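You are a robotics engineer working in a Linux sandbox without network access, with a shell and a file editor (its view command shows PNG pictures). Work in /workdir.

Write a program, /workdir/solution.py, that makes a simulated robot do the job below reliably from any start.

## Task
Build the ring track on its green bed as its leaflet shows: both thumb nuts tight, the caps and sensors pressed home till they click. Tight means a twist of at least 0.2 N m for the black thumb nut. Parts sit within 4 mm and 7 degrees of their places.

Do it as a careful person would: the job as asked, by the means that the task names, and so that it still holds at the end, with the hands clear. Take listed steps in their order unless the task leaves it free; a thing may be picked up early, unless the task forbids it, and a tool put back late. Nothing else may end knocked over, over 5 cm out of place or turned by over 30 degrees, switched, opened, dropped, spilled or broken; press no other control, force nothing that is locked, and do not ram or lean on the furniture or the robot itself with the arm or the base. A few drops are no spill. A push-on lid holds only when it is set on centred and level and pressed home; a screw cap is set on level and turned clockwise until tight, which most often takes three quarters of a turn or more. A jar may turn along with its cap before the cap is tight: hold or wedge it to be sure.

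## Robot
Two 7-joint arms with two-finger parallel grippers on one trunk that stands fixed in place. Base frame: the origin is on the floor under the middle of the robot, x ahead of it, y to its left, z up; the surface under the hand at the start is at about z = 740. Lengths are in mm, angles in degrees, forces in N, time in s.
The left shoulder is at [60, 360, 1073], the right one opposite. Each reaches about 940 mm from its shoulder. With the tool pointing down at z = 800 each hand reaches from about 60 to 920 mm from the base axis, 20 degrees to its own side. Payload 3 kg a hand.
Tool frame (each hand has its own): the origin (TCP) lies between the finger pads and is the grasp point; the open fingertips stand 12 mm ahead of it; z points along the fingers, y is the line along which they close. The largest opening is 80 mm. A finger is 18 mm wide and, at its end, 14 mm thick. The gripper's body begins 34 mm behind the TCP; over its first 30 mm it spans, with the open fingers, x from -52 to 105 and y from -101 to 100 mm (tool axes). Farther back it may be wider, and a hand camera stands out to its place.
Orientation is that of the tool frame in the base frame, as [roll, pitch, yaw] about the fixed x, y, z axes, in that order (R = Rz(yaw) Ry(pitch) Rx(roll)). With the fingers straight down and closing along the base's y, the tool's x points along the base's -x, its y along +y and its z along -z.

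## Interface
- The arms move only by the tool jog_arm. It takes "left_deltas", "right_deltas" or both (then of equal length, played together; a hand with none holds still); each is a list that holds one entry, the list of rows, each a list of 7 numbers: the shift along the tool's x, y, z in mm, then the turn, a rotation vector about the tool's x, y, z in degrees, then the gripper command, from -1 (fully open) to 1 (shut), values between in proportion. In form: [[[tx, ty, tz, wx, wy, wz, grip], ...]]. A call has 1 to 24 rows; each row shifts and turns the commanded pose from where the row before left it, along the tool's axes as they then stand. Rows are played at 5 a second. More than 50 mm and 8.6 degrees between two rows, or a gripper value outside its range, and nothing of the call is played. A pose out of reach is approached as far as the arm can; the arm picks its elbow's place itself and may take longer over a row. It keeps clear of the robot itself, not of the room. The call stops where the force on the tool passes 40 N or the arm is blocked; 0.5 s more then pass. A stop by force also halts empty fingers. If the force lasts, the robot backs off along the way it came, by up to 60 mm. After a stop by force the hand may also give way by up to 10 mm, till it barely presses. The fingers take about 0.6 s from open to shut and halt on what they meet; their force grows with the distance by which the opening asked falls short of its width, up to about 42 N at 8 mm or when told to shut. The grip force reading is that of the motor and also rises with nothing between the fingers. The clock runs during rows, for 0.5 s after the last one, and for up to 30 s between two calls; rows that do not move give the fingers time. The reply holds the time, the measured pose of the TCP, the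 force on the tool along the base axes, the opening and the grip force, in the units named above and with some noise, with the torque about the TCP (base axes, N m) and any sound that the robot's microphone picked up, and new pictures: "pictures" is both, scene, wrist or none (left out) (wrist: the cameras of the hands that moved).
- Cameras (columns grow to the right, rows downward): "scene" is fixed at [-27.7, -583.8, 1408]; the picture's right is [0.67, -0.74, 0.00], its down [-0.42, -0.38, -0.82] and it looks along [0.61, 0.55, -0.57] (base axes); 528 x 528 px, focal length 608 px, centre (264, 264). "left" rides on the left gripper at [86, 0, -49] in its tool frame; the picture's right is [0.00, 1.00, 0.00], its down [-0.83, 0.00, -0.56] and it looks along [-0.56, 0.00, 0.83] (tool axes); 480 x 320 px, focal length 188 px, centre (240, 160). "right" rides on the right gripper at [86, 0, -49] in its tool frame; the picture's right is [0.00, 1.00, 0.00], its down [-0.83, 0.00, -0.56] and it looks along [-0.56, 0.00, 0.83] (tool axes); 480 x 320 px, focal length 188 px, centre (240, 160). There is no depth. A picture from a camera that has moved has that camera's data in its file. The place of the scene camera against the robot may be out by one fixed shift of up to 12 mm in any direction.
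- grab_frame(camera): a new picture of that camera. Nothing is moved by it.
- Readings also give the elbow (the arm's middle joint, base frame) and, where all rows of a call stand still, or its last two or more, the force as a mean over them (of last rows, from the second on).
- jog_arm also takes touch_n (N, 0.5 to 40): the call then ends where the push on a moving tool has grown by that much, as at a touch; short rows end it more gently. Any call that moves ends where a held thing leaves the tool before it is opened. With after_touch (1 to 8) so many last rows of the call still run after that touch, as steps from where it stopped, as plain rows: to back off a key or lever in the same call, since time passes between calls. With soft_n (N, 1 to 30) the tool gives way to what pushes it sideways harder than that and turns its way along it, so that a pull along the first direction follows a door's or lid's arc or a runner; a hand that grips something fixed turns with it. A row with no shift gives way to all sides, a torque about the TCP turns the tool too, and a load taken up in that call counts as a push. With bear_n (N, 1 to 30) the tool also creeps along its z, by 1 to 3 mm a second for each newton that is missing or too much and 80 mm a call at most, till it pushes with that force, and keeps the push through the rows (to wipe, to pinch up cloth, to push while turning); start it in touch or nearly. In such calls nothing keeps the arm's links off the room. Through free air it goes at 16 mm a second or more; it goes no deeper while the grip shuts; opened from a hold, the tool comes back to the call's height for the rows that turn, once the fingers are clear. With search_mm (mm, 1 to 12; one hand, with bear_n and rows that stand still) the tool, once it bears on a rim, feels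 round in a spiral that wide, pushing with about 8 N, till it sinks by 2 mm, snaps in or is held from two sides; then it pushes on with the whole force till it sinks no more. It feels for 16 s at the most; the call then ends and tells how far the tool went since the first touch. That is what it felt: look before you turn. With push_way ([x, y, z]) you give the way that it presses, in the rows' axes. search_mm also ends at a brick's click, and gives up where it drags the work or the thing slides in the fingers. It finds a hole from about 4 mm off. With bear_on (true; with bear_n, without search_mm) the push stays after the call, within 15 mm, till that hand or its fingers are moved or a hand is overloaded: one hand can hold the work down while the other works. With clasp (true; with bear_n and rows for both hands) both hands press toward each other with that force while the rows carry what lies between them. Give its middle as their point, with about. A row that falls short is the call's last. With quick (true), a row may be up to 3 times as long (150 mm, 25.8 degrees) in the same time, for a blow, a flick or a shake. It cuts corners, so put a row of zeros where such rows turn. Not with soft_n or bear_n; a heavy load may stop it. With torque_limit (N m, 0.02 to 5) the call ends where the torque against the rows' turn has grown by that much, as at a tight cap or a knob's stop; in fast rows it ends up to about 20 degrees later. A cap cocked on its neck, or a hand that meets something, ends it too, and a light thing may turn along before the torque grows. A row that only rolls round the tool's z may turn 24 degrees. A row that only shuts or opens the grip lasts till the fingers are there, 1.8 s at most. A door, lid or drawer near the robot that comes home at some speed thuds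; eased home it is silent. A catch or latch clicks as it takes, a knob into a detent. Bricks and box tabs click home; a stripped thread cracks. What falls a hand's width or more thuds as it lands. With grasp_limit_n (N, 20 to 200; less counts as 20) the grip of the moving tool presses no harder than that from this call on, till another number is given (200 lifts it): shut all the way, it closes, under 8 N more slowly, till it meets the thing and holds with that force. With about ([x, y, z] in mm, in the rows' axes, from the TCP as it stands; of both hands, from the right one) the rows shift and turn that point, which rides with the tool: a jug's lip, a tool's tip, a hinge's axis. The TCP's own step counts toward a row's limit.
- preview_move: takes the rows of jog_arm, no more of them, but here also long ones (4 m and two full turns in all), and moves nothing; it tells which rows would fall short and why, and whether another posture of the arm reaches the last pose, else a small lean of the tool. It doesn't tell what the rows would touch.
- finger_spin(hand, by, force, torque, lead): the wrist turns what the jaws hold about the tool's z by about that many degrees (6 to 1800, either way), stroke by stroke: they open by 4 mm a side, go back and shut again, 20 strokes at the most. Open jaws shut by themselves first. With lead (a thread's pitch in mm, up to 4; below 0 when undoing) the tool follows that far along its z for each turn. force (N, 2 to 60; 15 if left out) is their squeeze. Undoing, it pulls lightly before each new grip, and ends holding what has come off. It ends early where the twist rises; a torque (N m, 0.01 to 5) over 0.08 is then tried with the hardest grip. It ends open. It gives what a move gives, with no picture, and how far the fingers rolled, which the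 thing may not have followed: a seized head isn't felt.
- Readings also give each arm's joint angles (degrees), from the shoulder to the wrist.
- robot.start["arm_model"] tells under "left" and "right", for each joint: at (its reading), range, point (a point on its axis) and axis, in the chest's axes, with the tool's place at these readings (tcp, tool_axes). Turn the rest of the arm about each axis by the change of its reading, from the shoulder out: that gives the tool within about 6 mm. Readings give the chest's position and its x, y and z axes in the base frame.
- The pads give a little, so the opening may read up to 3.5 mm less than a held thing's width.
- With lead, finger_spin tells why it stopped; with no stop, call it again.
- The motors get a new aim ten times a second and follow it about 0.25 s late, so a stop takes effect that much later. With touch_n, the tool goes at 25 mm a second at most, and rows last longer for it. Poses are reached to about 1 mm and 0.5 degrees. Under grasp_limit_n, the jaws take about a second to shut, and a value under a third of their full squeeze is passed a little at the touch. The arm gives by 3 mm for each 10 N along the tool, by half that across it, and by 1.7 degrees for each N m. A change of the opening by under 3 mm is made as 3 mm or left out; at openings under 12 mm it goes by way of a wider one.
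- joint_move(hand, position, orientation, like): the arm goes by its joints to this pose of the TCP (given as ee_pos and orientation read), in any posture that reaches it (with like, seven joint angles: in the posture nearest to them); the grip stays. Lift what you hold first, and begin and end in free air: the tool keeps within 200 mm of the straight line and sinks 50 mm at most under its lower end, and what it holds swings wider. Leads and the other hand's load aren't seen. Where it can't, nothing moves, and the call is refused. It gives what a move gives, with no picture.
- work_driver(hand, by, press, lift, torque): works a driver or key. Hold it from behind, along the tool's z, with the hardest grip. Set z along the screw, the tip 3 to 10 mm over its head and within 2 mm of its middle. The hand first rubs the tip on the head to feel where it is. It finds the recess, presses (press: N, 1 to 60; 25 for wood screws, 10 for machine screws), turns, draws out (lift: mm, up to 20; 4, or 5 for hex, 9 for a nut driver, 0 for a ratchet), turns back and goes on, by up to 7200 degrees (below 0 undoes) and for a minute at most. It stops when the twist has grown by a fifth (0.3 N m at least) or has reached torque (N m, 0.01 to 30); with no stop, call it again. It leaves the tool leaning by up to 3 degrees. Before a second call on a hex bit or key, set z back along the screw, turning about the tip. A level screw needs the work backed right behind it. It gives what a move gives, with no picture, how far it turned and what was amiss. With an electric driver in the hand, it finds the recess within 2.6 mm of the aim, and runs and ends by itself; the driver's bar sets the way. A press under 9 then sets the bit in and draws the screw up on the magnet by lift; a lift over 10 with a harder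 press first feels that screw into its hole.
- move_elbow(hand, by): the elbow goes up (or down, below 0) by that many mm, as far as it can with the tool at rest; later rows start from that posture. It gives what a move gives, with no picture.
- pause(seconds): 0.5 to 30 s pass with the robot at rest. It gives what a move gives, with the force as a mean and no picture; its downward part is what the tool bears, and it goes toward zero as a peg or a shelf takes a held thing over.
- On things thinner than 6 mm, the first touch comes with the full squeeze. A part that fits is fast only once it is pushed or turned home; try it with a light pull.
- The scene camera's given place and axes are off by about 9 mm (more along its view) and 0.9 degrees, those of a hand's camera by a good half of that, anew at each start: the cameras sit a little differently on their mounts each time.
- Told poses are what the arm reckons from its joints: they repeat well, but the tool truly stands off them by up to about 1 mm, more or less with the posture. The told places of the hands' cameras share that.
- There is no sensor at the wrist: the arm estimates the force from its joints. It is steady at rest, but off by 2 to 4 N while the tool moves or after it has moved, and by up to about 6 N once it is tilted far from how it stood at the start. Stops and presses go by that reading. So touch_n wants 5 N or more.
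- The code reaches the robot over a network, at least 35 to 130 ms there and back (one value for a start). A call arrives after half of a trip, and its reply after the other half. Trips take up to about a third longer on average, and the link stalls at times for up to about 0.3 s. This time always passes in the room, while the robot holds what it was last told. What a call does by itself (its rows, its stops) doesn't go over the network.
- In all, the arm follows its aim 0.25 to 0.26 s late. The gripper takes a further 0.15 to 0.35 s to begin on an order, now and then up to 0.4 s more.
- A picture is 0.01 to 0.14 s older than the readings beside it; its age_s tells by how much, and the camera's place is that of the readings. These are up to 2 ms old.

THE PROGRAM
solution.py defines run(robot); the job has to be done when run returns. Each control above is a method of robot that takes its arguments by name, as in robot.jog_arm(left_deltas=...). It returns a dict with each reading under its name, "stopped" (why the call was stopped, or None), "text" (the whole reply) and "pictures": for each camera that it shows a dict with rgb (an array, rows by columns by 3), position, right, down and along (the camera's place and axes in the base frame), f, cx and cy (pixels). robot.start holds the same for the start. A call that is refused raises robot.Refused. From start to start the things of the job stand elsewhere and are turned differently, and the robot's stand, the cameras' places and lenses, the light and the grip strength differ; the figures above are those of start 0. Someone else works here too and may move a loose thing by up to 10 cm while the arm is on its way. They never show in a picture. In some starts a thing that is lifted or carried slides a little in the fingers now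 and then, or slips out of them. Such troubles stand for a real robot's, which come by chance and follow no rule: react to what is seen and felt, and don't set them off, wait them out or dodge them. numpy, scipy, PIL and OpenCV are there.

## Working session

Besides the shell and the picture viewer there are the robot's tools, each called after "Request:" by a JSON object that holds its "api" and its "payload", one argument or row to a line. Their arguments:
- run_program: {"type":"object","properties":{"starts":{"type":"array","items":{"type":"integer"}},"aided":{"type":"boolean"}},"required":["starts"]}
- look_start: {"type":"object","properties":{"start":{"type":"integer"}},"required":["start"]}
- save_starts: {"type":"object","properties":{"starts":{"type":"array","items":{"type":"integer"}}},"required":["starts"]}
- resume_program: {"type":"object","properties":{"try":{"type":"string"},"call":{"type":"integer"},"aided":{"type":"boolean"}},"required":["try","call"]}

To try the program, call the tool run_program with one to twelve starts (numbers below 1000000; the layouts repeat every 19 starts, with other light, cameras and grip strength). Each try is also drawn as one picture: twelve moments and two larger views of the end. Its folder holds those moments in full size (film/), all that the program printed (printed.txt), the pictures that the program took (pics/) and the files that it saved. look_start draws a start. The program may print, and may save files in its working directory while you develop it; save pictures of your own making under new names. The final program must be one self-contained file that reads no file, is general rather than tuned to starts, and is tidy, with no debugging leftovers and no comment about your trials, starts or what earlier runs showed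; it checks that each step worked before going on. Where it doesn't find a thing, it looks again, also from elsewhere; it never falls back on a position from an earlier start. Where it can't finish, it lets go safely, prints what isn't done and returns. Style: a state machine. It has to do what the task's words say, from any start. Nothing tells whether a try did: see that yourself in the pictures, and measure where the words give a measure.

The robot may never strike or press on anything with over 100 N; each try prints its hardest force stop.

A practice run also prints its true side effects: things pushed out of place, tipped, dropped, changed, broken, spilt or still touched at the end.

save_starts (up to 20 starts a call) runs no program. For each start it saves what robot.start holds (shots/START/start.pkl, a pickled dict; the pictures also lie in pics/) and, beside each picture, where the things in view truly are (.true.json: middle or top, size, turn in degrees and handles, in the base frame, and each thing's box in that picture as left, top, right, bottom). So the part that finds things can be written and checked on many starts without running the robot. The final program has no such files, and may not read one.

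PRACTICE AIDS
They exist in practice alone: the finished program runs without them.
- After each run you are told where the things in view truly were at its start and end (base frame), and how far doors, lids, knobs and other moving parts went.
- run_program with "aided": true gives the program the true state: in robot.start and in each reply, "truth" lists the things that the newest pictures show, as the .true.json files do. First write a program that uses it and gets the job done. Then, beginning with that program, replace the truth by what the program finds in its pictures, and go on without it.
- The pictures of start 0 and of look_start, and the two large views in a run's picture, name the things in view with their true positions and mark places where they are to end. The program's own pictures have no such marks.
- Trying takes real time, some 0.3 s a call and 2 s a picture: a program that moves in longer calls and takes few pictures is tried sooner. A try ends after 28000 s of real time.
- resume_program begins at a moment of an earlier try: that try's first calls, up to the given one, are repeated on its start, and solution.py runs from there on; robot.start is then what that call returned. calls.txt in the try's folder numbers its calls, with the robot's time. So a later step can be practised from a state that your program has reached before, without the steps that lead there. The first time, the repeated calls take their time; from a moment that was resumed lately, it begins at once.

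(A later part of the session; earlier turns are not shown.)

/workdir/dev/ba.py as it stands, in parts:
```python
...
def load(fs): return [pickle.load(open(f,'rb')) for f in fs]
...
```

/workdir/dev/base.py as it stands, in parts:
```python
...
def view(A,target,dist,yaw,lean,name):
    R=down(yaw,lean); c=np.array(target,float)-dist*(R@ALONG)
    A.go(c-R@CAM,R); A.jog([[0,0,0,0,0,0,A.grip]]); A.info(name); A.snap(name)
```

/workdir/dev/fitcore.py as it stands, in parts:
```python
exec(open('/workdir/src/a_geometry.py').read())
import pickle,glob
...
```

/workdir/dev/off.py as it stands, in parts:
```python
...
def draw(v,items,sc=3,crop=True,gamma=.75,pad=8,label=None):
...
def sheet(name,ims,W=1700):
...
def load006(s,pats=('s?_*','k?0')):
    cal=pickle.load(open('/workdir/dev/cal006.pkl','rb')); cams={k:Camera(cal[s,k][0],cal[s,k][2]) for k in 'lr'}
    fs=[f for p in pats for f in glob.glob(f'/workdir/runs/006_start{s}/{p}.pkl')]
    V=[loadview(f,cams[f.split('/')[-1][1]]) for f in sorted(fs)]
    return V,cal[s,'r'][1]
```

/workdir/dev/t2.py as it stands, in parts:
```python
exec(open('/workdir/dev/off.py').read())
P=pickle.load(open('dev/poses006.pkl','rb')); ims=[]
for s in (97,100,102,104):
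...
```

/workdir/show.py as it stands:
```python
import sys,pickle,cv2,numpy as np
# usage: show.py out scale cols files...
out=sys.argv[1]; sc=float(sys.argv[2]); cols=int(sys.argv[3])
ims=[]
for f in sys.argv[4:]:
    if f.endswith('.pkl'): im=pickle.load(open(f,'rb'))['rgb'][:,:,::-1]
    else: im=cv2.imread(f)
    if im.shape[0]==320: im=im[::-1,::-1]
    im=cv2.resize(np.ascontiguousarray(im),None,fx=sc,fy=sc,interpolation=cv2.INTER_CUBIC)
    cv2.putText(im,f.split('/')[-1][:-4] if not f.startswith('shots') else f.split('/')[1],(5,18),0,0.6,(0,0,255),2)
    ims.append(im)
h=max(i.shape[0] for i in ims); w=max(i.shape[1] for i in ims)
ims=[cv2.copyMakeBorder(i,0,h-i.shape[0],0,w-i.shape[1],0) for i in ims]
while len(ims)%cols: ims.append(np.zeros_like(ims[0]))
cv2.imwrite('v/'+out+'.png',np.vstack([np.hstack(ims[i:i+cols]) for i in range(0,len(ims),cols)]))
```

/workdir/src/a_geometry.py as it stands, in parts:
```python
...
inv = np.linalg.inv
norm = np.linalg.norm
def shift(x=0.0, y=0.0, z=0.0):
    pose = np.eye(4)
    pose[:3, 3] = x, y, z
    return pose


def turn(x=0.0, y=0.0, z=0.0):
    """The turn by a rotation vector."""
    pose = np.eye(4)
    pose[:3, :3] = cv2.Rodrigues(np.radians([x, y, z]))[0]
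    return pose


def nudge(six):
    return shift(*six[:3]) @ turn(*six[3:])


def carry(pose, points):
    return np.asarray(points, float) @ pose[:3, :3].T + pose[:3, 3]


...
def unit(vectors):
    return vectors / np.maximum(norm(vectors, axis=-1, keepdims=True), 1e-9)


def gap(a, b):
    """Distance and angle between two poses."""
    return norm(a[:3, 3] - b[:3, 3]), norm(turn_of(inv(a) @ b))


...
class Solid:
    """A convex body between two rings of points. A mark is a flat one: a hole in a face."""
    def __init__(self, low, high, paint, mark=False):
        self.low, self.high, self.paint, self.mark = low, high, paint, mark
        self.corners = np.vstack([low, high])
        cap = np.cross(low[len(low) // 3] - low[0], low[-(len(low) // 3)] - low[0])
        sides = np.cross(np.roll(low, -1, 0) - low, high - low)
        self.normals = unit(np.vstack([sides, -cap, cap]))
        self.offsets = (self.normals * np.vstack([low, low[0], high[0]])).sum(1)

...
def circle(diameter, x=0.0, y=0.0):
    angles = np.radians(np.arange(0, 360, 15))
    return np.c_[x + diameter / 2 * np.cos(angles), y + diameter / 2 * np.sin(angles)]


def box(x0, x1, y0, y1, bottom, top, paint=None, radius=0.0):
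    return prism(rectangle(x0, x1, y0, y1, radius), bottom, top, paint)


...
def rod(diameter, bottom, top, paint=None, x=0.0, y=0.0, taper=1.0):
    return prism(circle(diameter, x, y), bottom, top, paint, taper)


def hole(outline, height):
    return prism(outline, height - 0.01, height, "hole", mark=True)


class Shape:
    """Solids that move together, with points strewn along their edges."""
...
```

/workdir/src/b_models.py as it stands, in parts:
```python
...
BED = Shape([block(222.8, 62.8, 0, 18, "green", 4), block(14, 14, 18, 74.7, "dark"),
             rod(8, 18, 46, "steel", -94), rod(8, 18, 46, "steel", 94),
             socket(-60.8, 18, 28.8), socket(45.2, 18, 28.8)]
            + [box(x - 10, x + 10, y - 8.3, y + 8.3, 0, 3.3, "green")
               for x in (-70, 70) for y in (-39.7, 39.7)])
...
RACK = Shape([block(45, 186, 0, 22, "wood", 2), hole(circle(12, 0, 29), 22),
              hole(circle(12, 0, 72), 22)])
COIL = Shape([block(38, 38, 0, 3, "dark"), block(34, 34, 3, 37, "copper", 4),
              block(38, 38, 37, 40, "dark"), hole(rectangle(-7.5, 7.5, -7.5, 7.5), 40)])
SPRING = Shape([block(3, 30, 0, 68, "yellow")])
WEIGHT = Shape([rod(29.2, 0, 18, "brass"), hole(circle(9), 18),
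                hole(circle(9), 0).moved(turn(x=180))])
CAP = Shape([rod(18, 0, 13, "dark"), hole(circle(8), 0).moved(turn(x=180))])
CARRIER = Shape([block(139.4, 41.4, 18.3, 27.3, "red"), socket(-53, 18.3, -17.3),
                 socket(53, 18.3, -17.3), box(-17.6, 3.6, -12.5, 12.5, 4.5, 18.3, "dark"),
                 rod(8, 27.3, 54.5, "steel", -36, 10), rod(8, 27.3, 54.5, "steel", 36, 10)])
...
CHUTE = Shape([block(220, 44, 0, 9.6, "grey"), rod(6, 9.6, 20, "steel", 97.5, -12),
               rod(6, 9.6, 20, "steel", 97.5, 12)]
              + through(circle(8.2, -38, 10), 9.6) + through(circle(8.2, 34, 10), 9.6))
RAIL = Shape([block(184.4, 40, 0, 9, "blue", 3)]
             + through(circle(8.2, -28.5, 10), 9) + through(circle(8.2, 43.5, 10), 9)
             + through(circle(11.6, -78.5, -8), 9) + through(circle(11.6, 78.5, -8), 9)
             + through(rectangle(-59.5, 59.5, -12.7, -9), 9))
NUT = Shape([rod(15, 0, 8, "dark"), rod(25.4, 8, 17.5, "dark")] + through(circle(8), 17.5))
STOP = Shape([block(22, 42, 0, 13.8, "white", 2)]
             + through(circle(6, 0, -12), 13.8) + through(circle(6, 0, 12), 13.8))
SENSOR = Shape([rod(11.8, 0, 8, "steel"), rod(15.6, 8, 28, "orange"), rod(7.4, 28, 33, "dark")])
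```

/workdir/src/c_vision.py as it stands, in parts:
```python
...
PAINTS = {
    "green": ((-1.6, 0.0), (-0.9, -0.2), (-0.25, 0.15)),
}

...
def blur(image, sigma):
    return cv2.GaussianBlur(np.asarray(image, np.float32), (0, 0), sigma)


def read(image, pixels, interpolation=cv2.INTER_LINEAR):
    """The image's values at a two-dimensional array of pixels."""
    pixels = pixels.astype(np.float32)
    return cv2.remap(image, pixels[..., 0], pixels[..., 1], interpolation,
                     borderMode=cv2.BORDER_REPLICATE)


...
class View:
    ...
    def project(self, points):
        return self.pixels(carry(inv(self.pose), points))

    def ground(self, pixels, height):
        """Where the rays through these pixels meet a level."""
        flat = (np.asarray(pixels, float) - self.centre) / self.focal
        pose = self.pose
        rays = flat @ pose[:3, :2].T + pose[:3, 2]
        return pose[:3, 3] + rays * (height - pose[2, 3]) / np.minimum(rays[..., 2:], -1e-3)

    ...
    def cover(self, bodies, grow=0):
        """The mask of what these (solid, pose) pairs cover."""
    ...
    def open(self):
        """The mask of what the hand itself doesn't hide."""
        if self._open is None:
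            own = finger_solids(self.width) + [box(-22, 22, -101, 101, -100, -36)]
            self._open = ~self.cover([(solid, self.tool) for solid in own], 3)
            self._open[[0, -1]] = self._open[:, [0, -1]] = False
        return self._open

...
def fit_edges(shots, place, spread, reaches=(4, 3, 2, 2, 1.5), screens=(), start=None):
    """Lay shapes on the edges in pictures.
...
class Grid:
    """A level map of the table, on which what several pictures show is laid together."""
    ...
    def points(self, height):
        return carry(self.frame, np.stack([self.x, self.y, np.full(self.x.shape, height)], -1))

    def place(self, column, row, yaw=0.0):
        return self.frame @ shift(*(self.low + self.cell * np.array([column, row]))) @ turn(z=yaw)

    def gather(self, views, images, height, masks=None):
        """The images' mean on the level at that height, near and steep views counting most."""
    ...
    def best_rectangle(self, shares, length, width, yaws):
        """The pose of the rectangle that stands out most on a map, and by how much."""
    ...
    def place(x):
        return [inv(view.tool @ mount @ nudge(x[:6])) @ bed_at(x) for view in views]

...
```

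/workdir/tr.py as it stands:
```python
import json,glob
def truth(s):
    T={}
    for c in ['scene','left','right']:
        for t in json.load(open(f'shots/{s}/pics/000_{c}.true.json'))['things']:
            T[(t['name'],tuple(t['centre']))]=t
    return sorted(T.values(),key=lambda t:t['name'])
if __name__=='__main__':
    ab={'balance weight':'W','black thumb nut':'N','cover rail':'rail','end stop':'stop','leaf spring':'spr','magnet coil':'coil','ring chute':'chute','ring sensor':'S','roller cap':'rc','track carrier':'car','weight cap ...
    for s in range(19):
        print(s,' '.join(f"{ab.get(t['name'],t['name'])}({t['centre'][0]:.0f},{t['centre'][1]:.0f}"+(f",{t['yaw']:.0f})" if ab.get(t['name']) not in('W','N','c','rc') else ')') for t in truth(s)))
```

View /workdir/v/a.png

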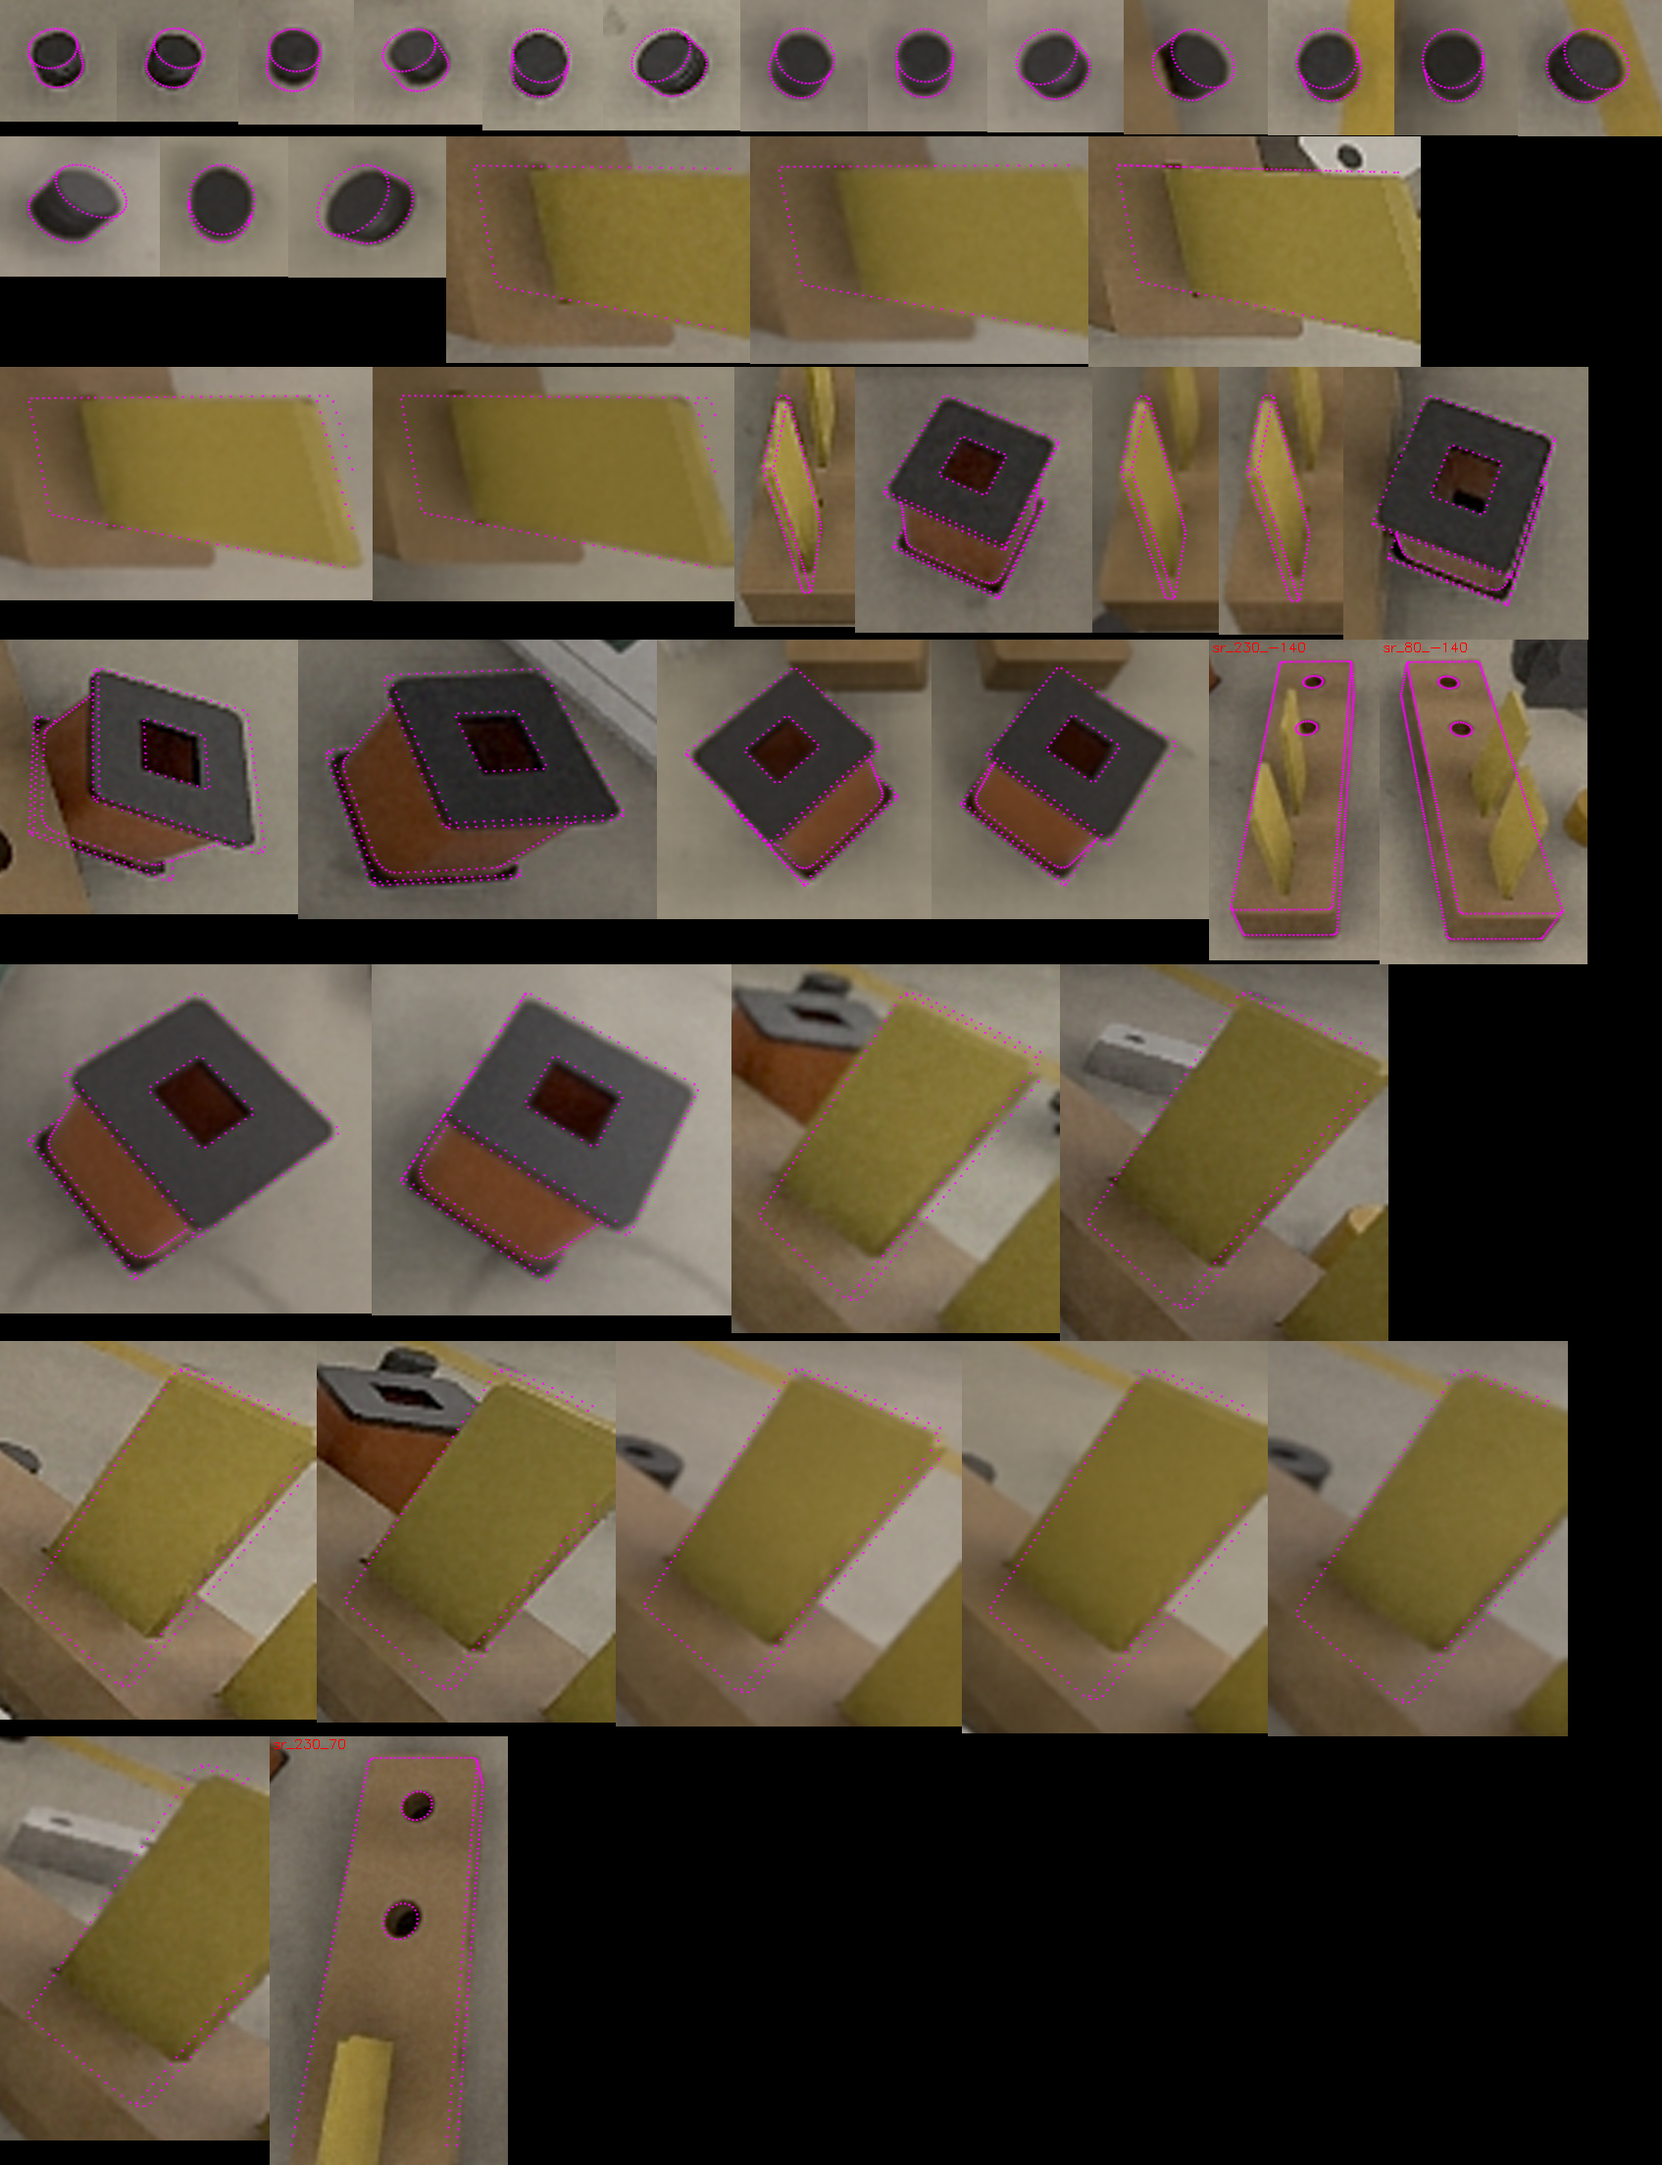

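```bash
cd /workdir && python - <<'EOF'
import re
s=open('src/c_vision.py').read()
s=s.replace('''    "green": ((-1.6, 0.0), (-0.9, -0.2), (-0.25, 0.15)),
''','''    "blue": ((-1.6, 0.3), (-0.7, -0.1), (0.33, 1.1)),
    "brass": ((-1.4, 0.6), (0.08, 0.36), (-1.7, -0.48)),
    "copper": ((-1.6, -0.4), (0.3, 0.85), (-1.1, -0.18)),
    "dark": ((-3.2, -0.55), (-0.15, 0.12), (-0.08, 0.26)),
    "green": ((-1.6, 0.0), (-0.9, -0.2), (-0.25, 0.15)),
    "grey": ((-0.6, 0.8), (-0.11, -0.01), (0.052, 0.19)),
    "hole": ((-3.8, -0.6), (-1.5, 2.0), (-2.0, 2.0)),
    "orange": ((-0.8, 0.4), (0.28, 0.8), (-0.95, -0.18)),
    "red": ((-1.6, 0.1), (0.65, 1.8), (-0.38, 0.15)),
    "steel": ((-0.9, 0.8), (-0.12, 0.1), (0.03, 0.19)),
    "table": ((-0.7, 0.35), (-0.035, 0.035), (-0.05, 0.04)),
    "white": ((-0.35, 0.8), (-0.08, 0.01), (0.035, 0.14)),
    "wood": ((-1.2, 0.2), (0.08, 0.28), (-0.46, -0.12)),
    "yellow": ((-1.1, 0.5), (0.03, 0.24), (-1.2, -0.38)),
''')
open('src/c_vision.py','w').write(s)
s=open('src/b_models.py').read()
s=s.replace('''CAP = Shape([rod(18, 0, 13, "dark"), hole(circle(8), 0).moved(turn(x=180))])''','''CAP = Shape([rod(17.6, 0, 9, "dark"), rod(17.6, 9, 12.6, "dark", taper=0.84),
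             hole(circle(8), 0).moved(turn(x=180))])''')
s=s.rstrip()+'''
ROLLER = Shape([rod(23.5, 0, 14, "dark"), hole(circle(10), 14)])
LEAFLET = Shape([Solid(box(-210, 210, 0, 190, 0, 1).low, box(-210, 210, 132, 140, 0, 265).high, None)])


@dataclass(eq=False)
class Kind:
    """A kind of part.

    twins are the moves that leave it as it is, and ways_up the turns with which it can lie, the
    usual one first. A pinch is a place for the TCP, closing along y, with its width and cost."""
    name: str
    shape: Shape
    paint: str
    twins: list
    ways_up: list
    pinches: list = ()

    @property
    def long(self):
        return self.shape.radius > 60

    def lying(self, spot, way_up):
        """Its pose when it lies that way up, with its middle over the spot."""
        corners = carry(way_up, self.shape.corners)
        x, y, _ = carry(way_up, self.shape.middle)
        return spot @ shift(-x, -y, -corners[:, 2].min()) @ way_up


@dataclass(eq=False)
class Thing:
    kind: Kind
    pose: np.ndarray

    @property
    def middle(self):
        return carry(self.pose, self.kind.shape.middle)

    @property
    def corners(self):
        return carry(self.pose, self.kind.shape.corners)


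def bodies_of(things):
    return [(solid, thing.pose) for thing in things for solid in thing.kind.shape.bodies]


def spins(step, height=None):
    """Turns about z; with a height, also those of a part that high when it is turned over."""
    twins = [turn(z=angle) for angle in range(0, 360, step)]
    return twins + ([shift(z=height) @ turn(x=180) @ twin for twin in twins] if height else [])


def pinches_along(end, height, width):
    return [(shift(x, 0, height), width, 6 * (x / 100) ** 2 + abs(x) / 50)
            for x in np.linspace(-end, end, 11)]


def fixture(name, shape, paint=None):
    return Kind(name, shape, paint, [UPRIGHT], [UPRIGHT])


UPRIGHT, OVER, ON_SIDE, ON_EDGE = turn(), turn(x=180), turn(y=90), turn(x=90)
KINDS = {kind.name: kind for kind in [
    Kind("coil", COIL, "copper", spins(90, 40), [UPRIGHT, ON_SIDE], [(shift(z=37), 38, 0)]),
    Kind("spring", SPRING, "yellow", spins(180, 68), [ON_SIDE],
         [(shift(z=59) @ turn(z=90), 3, 0), (shift(z=58), 30, 6)]),
    Kind("weight", WEIGHT, "brass", spins(15, 18), [UPRIGHT, ON_SIDE], [(shift(z=13.5), 29, 0)]),
    Kind("cap", CAP, "dark", spins(15), [UPRIGHT, OVER, ON_SIDE], [(shift(z=13.5), 17.5, 0)]),
    Kind("carrier", CARRIER, "red", [UPRIGHT], [UPRIGHT, ON_EDGE, turn(x=-90)],
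         pinches_along(58, 27, 42)),
    Kind("chute", CHUTE, "grey", [UPRIGHT], [UPRIGHT, OVER], pinches_along(98, 13.5, 44)),
    Kind("rail", RAIL, "blue", [UPRIGHT], [UPRIGHT, OVER], pinches_along(80, 13.5, 40)),
    Kind("nut", NUT, "dark", spins(15), [UPRIGHT, OVER, ON_SIDE], [(shift(z=15), 25.5, 0)]),
    Kind("stop", STOP, "white", spins(180, 13.8), [UPRIGHT, ON_SIDE],
         [(shift(z=13.5), 42, 0), (shift(z=13.5) @ turn(z=90), 22, 0.5)]),
    Kind("sensor", SENSOR, "orange", spins(15), [ON_SIDE, UPRIGHT], [(shift(z=24), 15.6, 0)]),
    Kind("roller", ROLLER, "dark", spins(15), [UPRIGHT]),
    fixture("bed", BED, "green"), fixture("rack", RACK, "wood"), fixture("leaflet", LEAFLET)]}


'''
open('src/b_models.py','w').write(s)
EOF
cat > src/d_finder.py <<'EOF'
class Finder:
    """Finds parts in a few pictures. known are the things that may hide them or look like them."""

    def __init__(self, views, known):
        self.views, self.known = views, known
        self._evidence, self._hidden = {}, {}

    def evidence(self, view, paint):
        """Each pixel's word for (1) or against (-1) that paint; 0 where it can't tell."""
        if view not in self._hidden:
            self._hidden[view] = view.cover(bodies_of(self.known), 1)
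        if (view, paint) not in self._evidence:
            alike = [pair for pair in bodies_of(self.known) if pair[0].paint in ALIKE.get(paint, ())
                     or pair[0].paint in (paint, None)]
            word = 2 * view.paint(paint) - 1
            word[~view.open | view.cover(alike, 1) | (self._hidden[view] & (word < 0))] = 0
            self._evidence[view, paint] = word
        return self._evidence[view, paint]

    def match(self, view, kind, pose, reach):
        """The word for a part at each shift of up to reach pixels, the most that it could be
        without a shift, and the part's area."""
        to_camera, eye = inv(view.pose) @ pose, carry(inv(pose), view.pose[:3, 3])
        solids = [s for s in kind.shape.solids if not s.mark or s.normals[-1] @ eye > s.offsets[-1]]
        solids.sort(key=lambda s: (s.mark, round(carry(pose, s.middle)[2]), -norm(s.middle - eye)))
        outlines = [view.outline(solid, to_camera) for solid in solids]
        low = np.clip(np.vstack(outlines).min(0) - 6, 0, view.size - 2).astype(int)
        high = np.clip(np.vstack(outlines).max(0) + 7, low + 1, view.size).astype(int)
        paints = sorted({solid.paint for solid in solids})
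        labels = np.zeros((high - low)[::-1], np.uint8)
        for solid, outline in zip(solids, outlines):
            cv2.fillConvexPoly(labels, np.round((outline - low) * 16).astype(np.int32),
                               paints.index(solid.paint) + 1, shift=4)
        rim = (cv2.dilate(labels, np.ones((7, 7), np.uint8)) > 0) & (labels == 0)
        total, most = 0, 0
        for index, paint in enumerate(paints):
            window = np.pad(self.evidence(view, paint), reach)[low[1]:high[1] + 2 * reach,
                                                               low[0]:high[0] + 2 * reach]
            mask = labels == index + 1
            total = total + cv2.matchTemplate(window, mask.astype(np.float32), cv2.TM_CCORR)
            most += np.count_nonzero(window[reach:, reach:][:mask.shape[0], :mask.shape[1]][mask])
            if paint == kind.paint:
                total -= cv2.matchTemplate(np.maximum(window, 0), rim.astype(np.float32), cv2.TM_CCORR)
        return total, most, np.count_nonzero(labels)

    def best_views(self, kind, pose, count):
        sizes = [self.match(view, kind, pose, 0)[1:] for view in self.views]
        worth = np.array([most ** 2 / (area + 1) for most, area in sizes])
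        return [self.views[i] for i in np.argsort(-worth)[:count] if worth[i] >= 0.15 * worth.max()]

    def likeness(self, views, kind, pose):
        total, most, area = np.sum([(t.item(), m, a) for t, m, a in
                                    (self.match(view, kind, pose, 0) for view in views)], 0)
        return total / (0.7 * most + 0.3 * area + 20)

    def slide(self, view, kind, pose, millimetres):
        """Shift a part on its level to where the picture shows it best."""
        middle = carry(pose, kind.shape.middle)
        reach = math.ceil(millimetres * view.focal / norm(middle - view.pose[:3, 3]))
        _, best, _, where = cv2.minMaxLoc(self.match(view, kind, pose, reach)[0])
        moved = view.ground(view.project(middle) + where - reach, middle[2])
        return best, shift(*(moved - middle)) @ pose

    def refine(self, views, kind, pose, spread=(4, 4, 0.4, 0.3, 0.3, 12), reaches=(4, 3, 2, 1.5)):
        """Lay a part on its edges; spread is along the base's axes. Returns how sure, and where."""
        middle = shift(*carry(pose, kind.shape.middle))
        near = [thing for thing in self.known if thing.kind.paint
                and norm(thing.middle - middle[:3, 3]) < thing.kind.shape.radius + 100]

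        def at(x):
            return middle @ nudge(x) @ inv(middle) @ pose

        x, share = fit_edges([(view, kind.shape) for view in views],
                             lambda x: [inv(view.pose) @ at(x) for view in views],
                             spread, reaches, bodies_of(near))
        return (share + self.likeness(views, kind, at(x))) / 2, at(x)

    def spots(self, kind, grid):
        """Places on the grid's level where the pictures show that kind's paint."""
        lying = kind.lying(np.eye(4), kind.ways_up[0])
        corners = carry(lying, np.vstack([solid.corners for solid in kind.shape.solids
                                          if solid.paint == kind.paint]))
        words = [self.evidence(view, kind.paint) for view in self.views]
        shares = grid.gather(self.views, [np.maximum(word, 0) for word in words],
                             0.7 * corners[:, 2].max(), [word != 0 for word in words])
        if kind.long:
            score, spot = grid.best_rectangle(shares, *np.ptp(corners, axis=0)[:2], range(0, 180, 3))
            return [spot] if score > 0.2 else []
        blobs = blur(shares, 5 / grid.cell) - 0.7 * blur(shares, 25 / grid.cell)
        peaks = (blobs > 0.15) & (blobs == ndimage.maximum_filter(blobs, int(30 / grid.cell)))
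        cells = sorted(np.argwhere(peaks), key=lambda cell: -blobs[tuple(cell)])
        return [grid.place(column, row) for row, column in cells[:12]]

    def settle(self, kind, spot, ways_up):
        """The likeliest pose of such a part near the spot, after how sure that is."""
        best = (-1.0, None)
        for way_up in ways_up:
            level = [twin for twin in kind.twins if (way_up @ twin @ inv(way_up))[2, 2] > 0.99]
            yaws = (0, 180) if kind.long else range(0, 360 // len(level), 15)
            poses = [kind.lying(spot @ turn(z=yaw), way_up) for yaw in yaws]
            views = self.best_views(kind, poses[0], 3)
            tries = [self.slide(views[0], kind, pose, 14) for pose in poses]
            tries.sort(key=lambda pair: -pair[0])
            for _, pose in tries[:2]:
                if self.likeness(views, kind, pose) > 0.1:
                    best = max(best, self.refine(views, kind, pose), key=lambda pair: pair[0])
        return best

    def find(self, kinds, grid, tumbled=False):
        """The parts of these kinds that lie on the grid, the surest first."""
        guesses = []
        for kind in kinds:
            for spot in self.spots(kind, grid):
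                sure, pose = self.settle(kind, spot, kind.ways_up if tumbled else kind.ways_up[:1])
                if sure > 0.2:
                    guesses.append((sure, Thing(kind, pose)))
        guesses.sort(key=lambda pair: -pair[0])
        return guesses


EOF
python - <<'EOF'
s=open('/workdir/src/a_geometry.py').read()
s=s.replace('''        self.corners = np.vstack([low, high])
''','''        self.corners = np.vstack([low, high])
        self.middle = self.corners.mean(0)
''')
open('/workdir/src/a_geometry.py','w').write(s)
s=open('/workdir/src/c_vision.py').read()
s=s.replace('''(-1.2, -0.38)),
}
''','''(-1.2, -0.38)),
}
ALIKE = {"brass": ["yellow"], "yellow": ["brass"], "copper": ["orange"], "orange": ["copper"],
         "white": ["grey", "steel"], "grey": ["white", "steel"], "steel": ["grey", "white"]}
''')
open('/workdir/src/c_vision.py','w').write(s)
EOF
cat > dev/t_find.py <<'EOF'
exec(open('/workdir/dev/off.py').read())
from collections import defaultdict
P=pickle.load(open('dev/poses006.pkl','rb')); good=defaultdict(list); bad=defaultdict(list)
for s in range(95,105):
    V,bed=load006(s); t0=time.time(); bed=bed@shift(z=740.4-bed[2,3])
    known=[Thing(KINDS[n.lower()],T) for n,T in P[s] if n in('BED','RACK','SPRING')]+[Thing(KINDS['leaflet'],bed@shift(0,160,0))]
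    F=Finder(V,known); G=F.find([k for k in KINDS.values() if k.name not in('bed','rack','leaflet','spring')],Grid(bed,(-375,-235),(480,270),3))
    tr=[Thing(KINDS[n.lower()],T) for n,T in P[s] if n not in('BED','RACK','SPRING')]; hit=set()
    for q,t in G:
        o=min(tr,key=lambda a:norm(a.middle-t.middle)); d=norm((o.middle-t.middle)[:2])
        if o.kind is t.kind and d<8:
            a=min(gap(o.pose@w,t.pose)[1] for w in t.kind.twins); good[t.kind.name].append((q,d,a)); hit.add(o)
        else: bad[t.kind.name].append((round(q,2),s,o.kind.name if d<20 else tuple(carry(inv(bed),t.middle)[:2].round().astype(int).tolist())))
    print(s,round(time.time()-t0,1),'missed',[(o.kind.name,carry(inv(bed),o.middle)[:2]) for o in tr if o not in hit])
for k in KINDS:
    if good[k]: a=np.array(good[k]); print(k,len(a),'q',np.sort(a[:,0])[[0,1,len(a)//2]],'d',a[:,1].max().round(1),'ang',a[:,2].max().round(1))
    if bad[k]: print('   bad',k,[(float(a),b,c) for a,b,c in sorted(bad[k],key=lambda a:-a[0])[:6]])
EOF
python dev/t_find.py
```

```text
95 4.6 missed [('coil', array([89.44, 93.96]))]
96 4.8 missed [('coil', array([ 211.89, -156.56]))]
97 5.0 missed [('sensor', array([ 356.17, -119.83])), ('cap', array([350.29,  58.2 ]))]
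98 4.8 missed [('stop', array([326.87, -69.9 ]))]
99 4.8 missed []
100 5.2 missed [('sensor', array([200.88, 119.09]))]
101 4.9 missed []
102 4.8 missed []
103 4.7 missed []
104 5.3 missed [('nut', array([180.42, 113.82]))]
coil 9 q [0.21 0.28 0.59] d 7.9 ang 34.6
   bad coil [(0.28, 100, 'coil')]
weight 20 q [0.59 0.6  0.69] d 1.8 ang 7.1
cap 19 q [0.32 0.56 0.69] d 3.7 ang 7.4
   bad cap [(0.47, 96, (413, -138)), (0.46, 98, (413, -135)), (0.45, 95, (412, -136)), (0.45, 100, (413, -137)), (0.45, 104, (413, -136)), (0.42, 101, (415, -139))]
carrier 10 q [0.7  0.76 0.78] d 0.7 ang 0.3
chute 10 q [0.69 0.75 0.84] d 1.0 ang 0.3
rail 10 q [0.83 0.88 0.92] d 0.9 ang 0.4
nut 19 q [0.59 0.62 0.75] d 1.1 ang 6.4
   bad nut [(0.44, 101, (414, -138)), (0.43, 98, (411, -137)), (0.42, 95, (412, -139)), (0.41, 97, (395, -238)), (0.41, 98, (141, -238)), (0.41, 102, (-19, -238))]
stop 9 q [0.64 0.66 0.73] d 2.1 ang 0.9
   bad stop [(0.53, 95, (-265, -38)), (0.53, 96, (-245, -60)), (0.53, 98, (-251, -53)), (0.53, 104, (233, 169)), (0.51, 99, (-235, 169)), (0.49, 103, (-375, -193))]
sensor 18 q [0.32 0.45 0.55] d 6.7 ang 59.3
   bad roller [(0.73, 98, (416, -135)), (0.71, 95, (417, -136)), (0.71, 101, (417, -136)), (0.68, 96, (416, -137)), (0.67, 100, (416, -135)), (0.66, 97, (417, -136))]
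```

```bash
cd /workdir && cat > dev/t2.py <<'EOF'
exec(open('/workdir/dev/off.py').read())
P=pickle.load(open('dev/poses006.pkl','rb')); ims=[]
for s,name,uv in ((97,'SENSOR',(356,-120)),(97,'CAP',(350,58)),(98,'STOP',(327,-70)),(100,'SENSOR',(201,119)),(104,'NUT',(180,114))):
    V,bed=load006(s)
    known=[Thing(KINDS[n.lower()],T) for n,T in P[s] if n in('BED','RACK','SPRING')]+[Thing(KINDS['leaflet'],bed@shift(0,160,0))]
    F=Finder(V,known); k=KINDS[name.lower()]
    T=min([T for n,T in P[s] if n==name],key=lambda T:norm((inv(bed)@T)[:2,3]-uv))
    vs=F.best_views(k,T,3); print(s,name,[v.name for v in vs],F.likeness(vs,k,T),[(inv(bed)@p)[:2,3] for p in F.spots(k,Grid(bed,(-375,-235),(480,270),3))])
    for v in vs:
        ims.append(draw(v,[(k.shape,T)],3,label='')); w=copy.copy(v); w.rgb=np.dstack([F.evidence(v,k.paint)*127+127]*3); ims.append(draw(w,[(k.shape,T)],3,label=''))
sheet('a',ims,1100)
EOF
python dev/t2.py
```

```text
97 SENSOR ['sr_80_-140', 'sr_230_-140', 'sr_380_-140'] 0.27524177533015887 [array([ 357., -121.]), array([ 309., -193.]), array([87., 86.])]
97 CAP ['sr_230_70', 'sr_380_70', 'sr_80_70'] 0.4102690158402826 [array([321., -64.]), array([336., 206.]), array([-162., -235.]), array([ -12., -235.]), array([ -36., -235.]), array([ 129., -235.]), array([ 402., -235.]), array([258., -79.]), array([ 255., -235.]), array([ 285., -235.]), array([-309., -235.]), array([ 465., -235.])]
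98 STOP ['sr_80_-140', 'sr_230_-140', 'sr_380_-140'] 0.3043884376212794 [array([327., -67.]), array([-375.,  -31.]), array([-234.,  -64.]), array([-255.,  -64.]), array([438.,  74.]), array([-249.,  137.]), array([-375., -208.]), array([438.,   5.]), array([459.,  -1.]), array([-234.,   56.]), array([-258.,   20.]), array([-258.,   50.])]
100 SENSOR ['sl_-70_70', 'sr_380_70', 'sr_80_70'] 0.03923651319823114 [array([201., 119.]), array([153., 125.]), array([231.,  41.])]
104 NUT ['sr_380_70', 'sl_-70_70', 'sr_80_70'] 0.41304589900470357 [array([381., -19.]), array([180., 116.]), array([-312., -235.]), array([ 417., -136.]), array([-150., -235.]), array([  -0., -235.]), array([ 147., -235.]), array([ 108., -235.]), array([ 297., -235.]), array([219.,  56.]), array([ 378., -235.]), array([ 243., -184.])]
```

View /workdir/v/a.png

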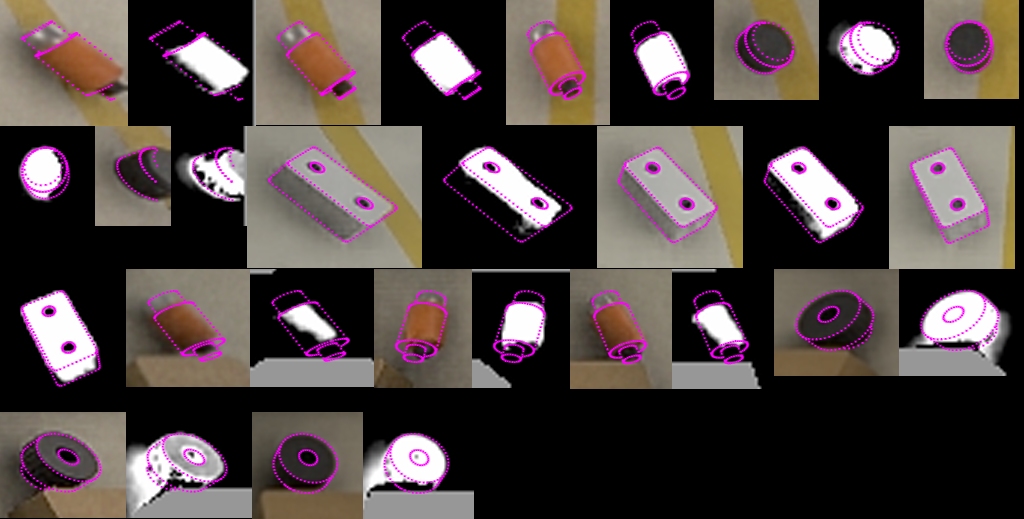

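```bash
cd /workdir && cat > dev/t2.py <<'EOF'
exec(open('/workdir/dev/off.py').read())
ims=[]
for s in (95,97,99,101):
    V,bed=load006(s); bed=bed@shift(z=740.4-bed[2,3])
    g=Grid(bed,(-450,-300),(550,400),2)
    im=np.dstack([g.gather(V,[v.soft[:,:,c] for v in V],0) for c in (2,1,0)])
    tb=np.max([read((v.paint('table')*v.open).astype(np.float32),v.project(g.points(0))) for v in V],0)
    for I in (im*1.3,np.dstack([tb*255]*3)):
        I=np.clip(I,0,255).astype(np.uint8)[::-1].copy()
        for u in range(-400,550,100):
            for v in range(-200,400,100): cv2.circle(I,((u+450)//2,(400-v)//2-1),1,(0,0,255),-1)
        if s in(95,97) or I[0,0,0]==I[0,0,2]: ims.append(I)
    print(s,'front',g.y[:,0][np.argmax(tb[:,100:400].mean(1)>.5)],'left',g.x[0][np.argmax(tb[45:120].mean(0)>.5)],'back',g.y[::-1,0][np.argmax(tb[::-1,360:400].mean(1)>.5)])
sheet('a',ims[:6],1500)
V,bed=load006(97); v=[v for v in V if v.name=='sl_-220_-140'][0]
EOF
python dev/t2.py; python show.py b 1 3 runs/006_start95/sl_-220_-140.pkl runs/006_start99/sl_-220_-140.pkl runs/006_start99/il.pkl
```

```text
95 front -226 left -450 back 364
97 front -224 left -450 back 366
99 front -226 left -450 back 370
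101 front -224 left -364 back 364
```

View /workdir/v/a.png

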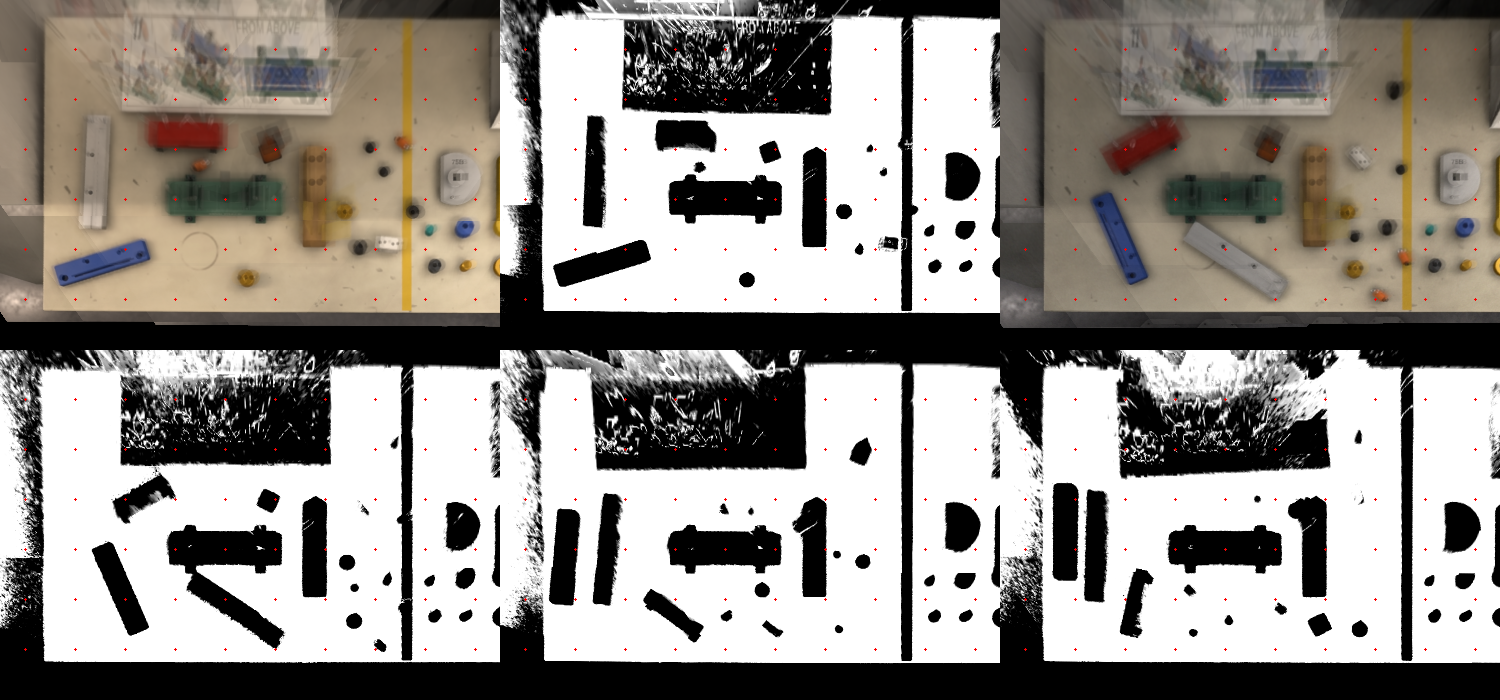

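View /workdir/v/b.png

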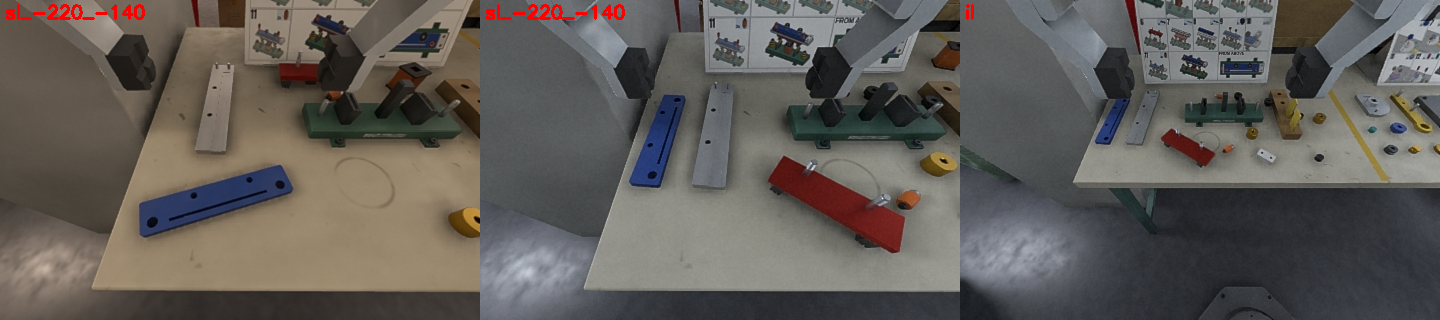

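```bash
cd /workdir && cat > dev/t2.py <<'EOF'
exec(open('/workdir/dev/off.py').read())
ims=[];tot=0
us=np.arange(-420,-350,2.); vs=np.arange(-70,60,2.)
for s in range(95,105):
    V,bed=load006(s,('sl_*','kl?','il')); S=np.zeros((len(vs),len(us)))
    for v in V:
        L=np.log(blur(v.rgb.mean(2),1.0)+6)
        U,W=np.meshgrid(us,vs); acc=np.zeros_like(U); n=np.zeros_like(U)
        for z in range(-400,250,8):
            p=carry(bed,np.dstack([U,W,U*0+z])); a=v.project(p); t=unit(v.project(p+UP)-a)[...,::-1]*[-1,1]
            ok=read(v.open.astype(np.float32),a)>.9; g=carry(inv(bed),v.ground(a,740)); ok&=(g[...,0]<-368)|(z>0); ok&=carry(inv(v.pose),p)[...,2]>20
            acc+=ok*np.clip(read(L,a+1.5*t)-read(L,a-1.5*t),-.15,.15); n+=ok
        S+=abs(acc)
    j,i=np.unravel_index(S.argmax(),S.shape); print(s,us[i],vs[j],S.max().round(1)); tot=tot+S
j,i=np.unravel_index(tot.argmax(),S.shape); print(us[i],vs[j])
EOF
python dev/t2.py; python - <<'EOF'
import pickle
d=pickle.load(open('/workdir/shots/0/start.pkl','rb'))
import pprint; pprint.pprint(d['arm_model']['right'],width=170,compact=True)
EOF
```

```text
95 -380.0 -12.0 3.6
96 -382.0 -10.0 8.2
97 -382.0 -12.0 7.9
98 -380.0 -16.0 5.6
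99 -380.0 -12.0 6.2
100 -378.0 -18.0 8.4
101 -378.0 -16.0 5.1
102 -380.0 -14.0 4.0
103 -374.0 -12.0 3.6
104 -376.0 -18.0 3.9
-382.0 -12.0
{'at': [-4.7, -15.81, -0.23, 141.04, -0.05, 54.85, -4.9],
 'axis': [[0.0, 0.0, 1.0], [0.082, 0.9966, 0.0], [-0.2716, 0.0223, 0.9622], [0.0859, 0.9963, 0.0011], [0.8139, -0.0695, -0.5768], [0.0854, 0.9963, 0.0004],
          [-0.0014, 0.0005, -1.0]],
 'point': [[60.0, -360.0, 0.0], [60.0, -360.0, 0.0], [-25.8, -352.9, 304.0], [53.3, -359.8, 326.5], [413.2, -390.7, 172.4], [413.2, -390.7, 172.4],
           [500.8, -398.1, 65.3]],
 'range': [[-164.0, 164.0], [-99.0, 99.0], [-164.0, 164.0], [6.0, 174.0], [-164.0, 164.0], [-33.0, 179.0], [-209.0, 119.0]],
 'slides': [False, False, False, False, False, False, False],
 'tcp': [500.6, -398.1, -34.7],
 'tool_axes': [[-1.0, -0.0001, 0.0014], [-0.0001, 1.0, 0.0005], [-0.0014, 0.0005, -1.0]]}
```

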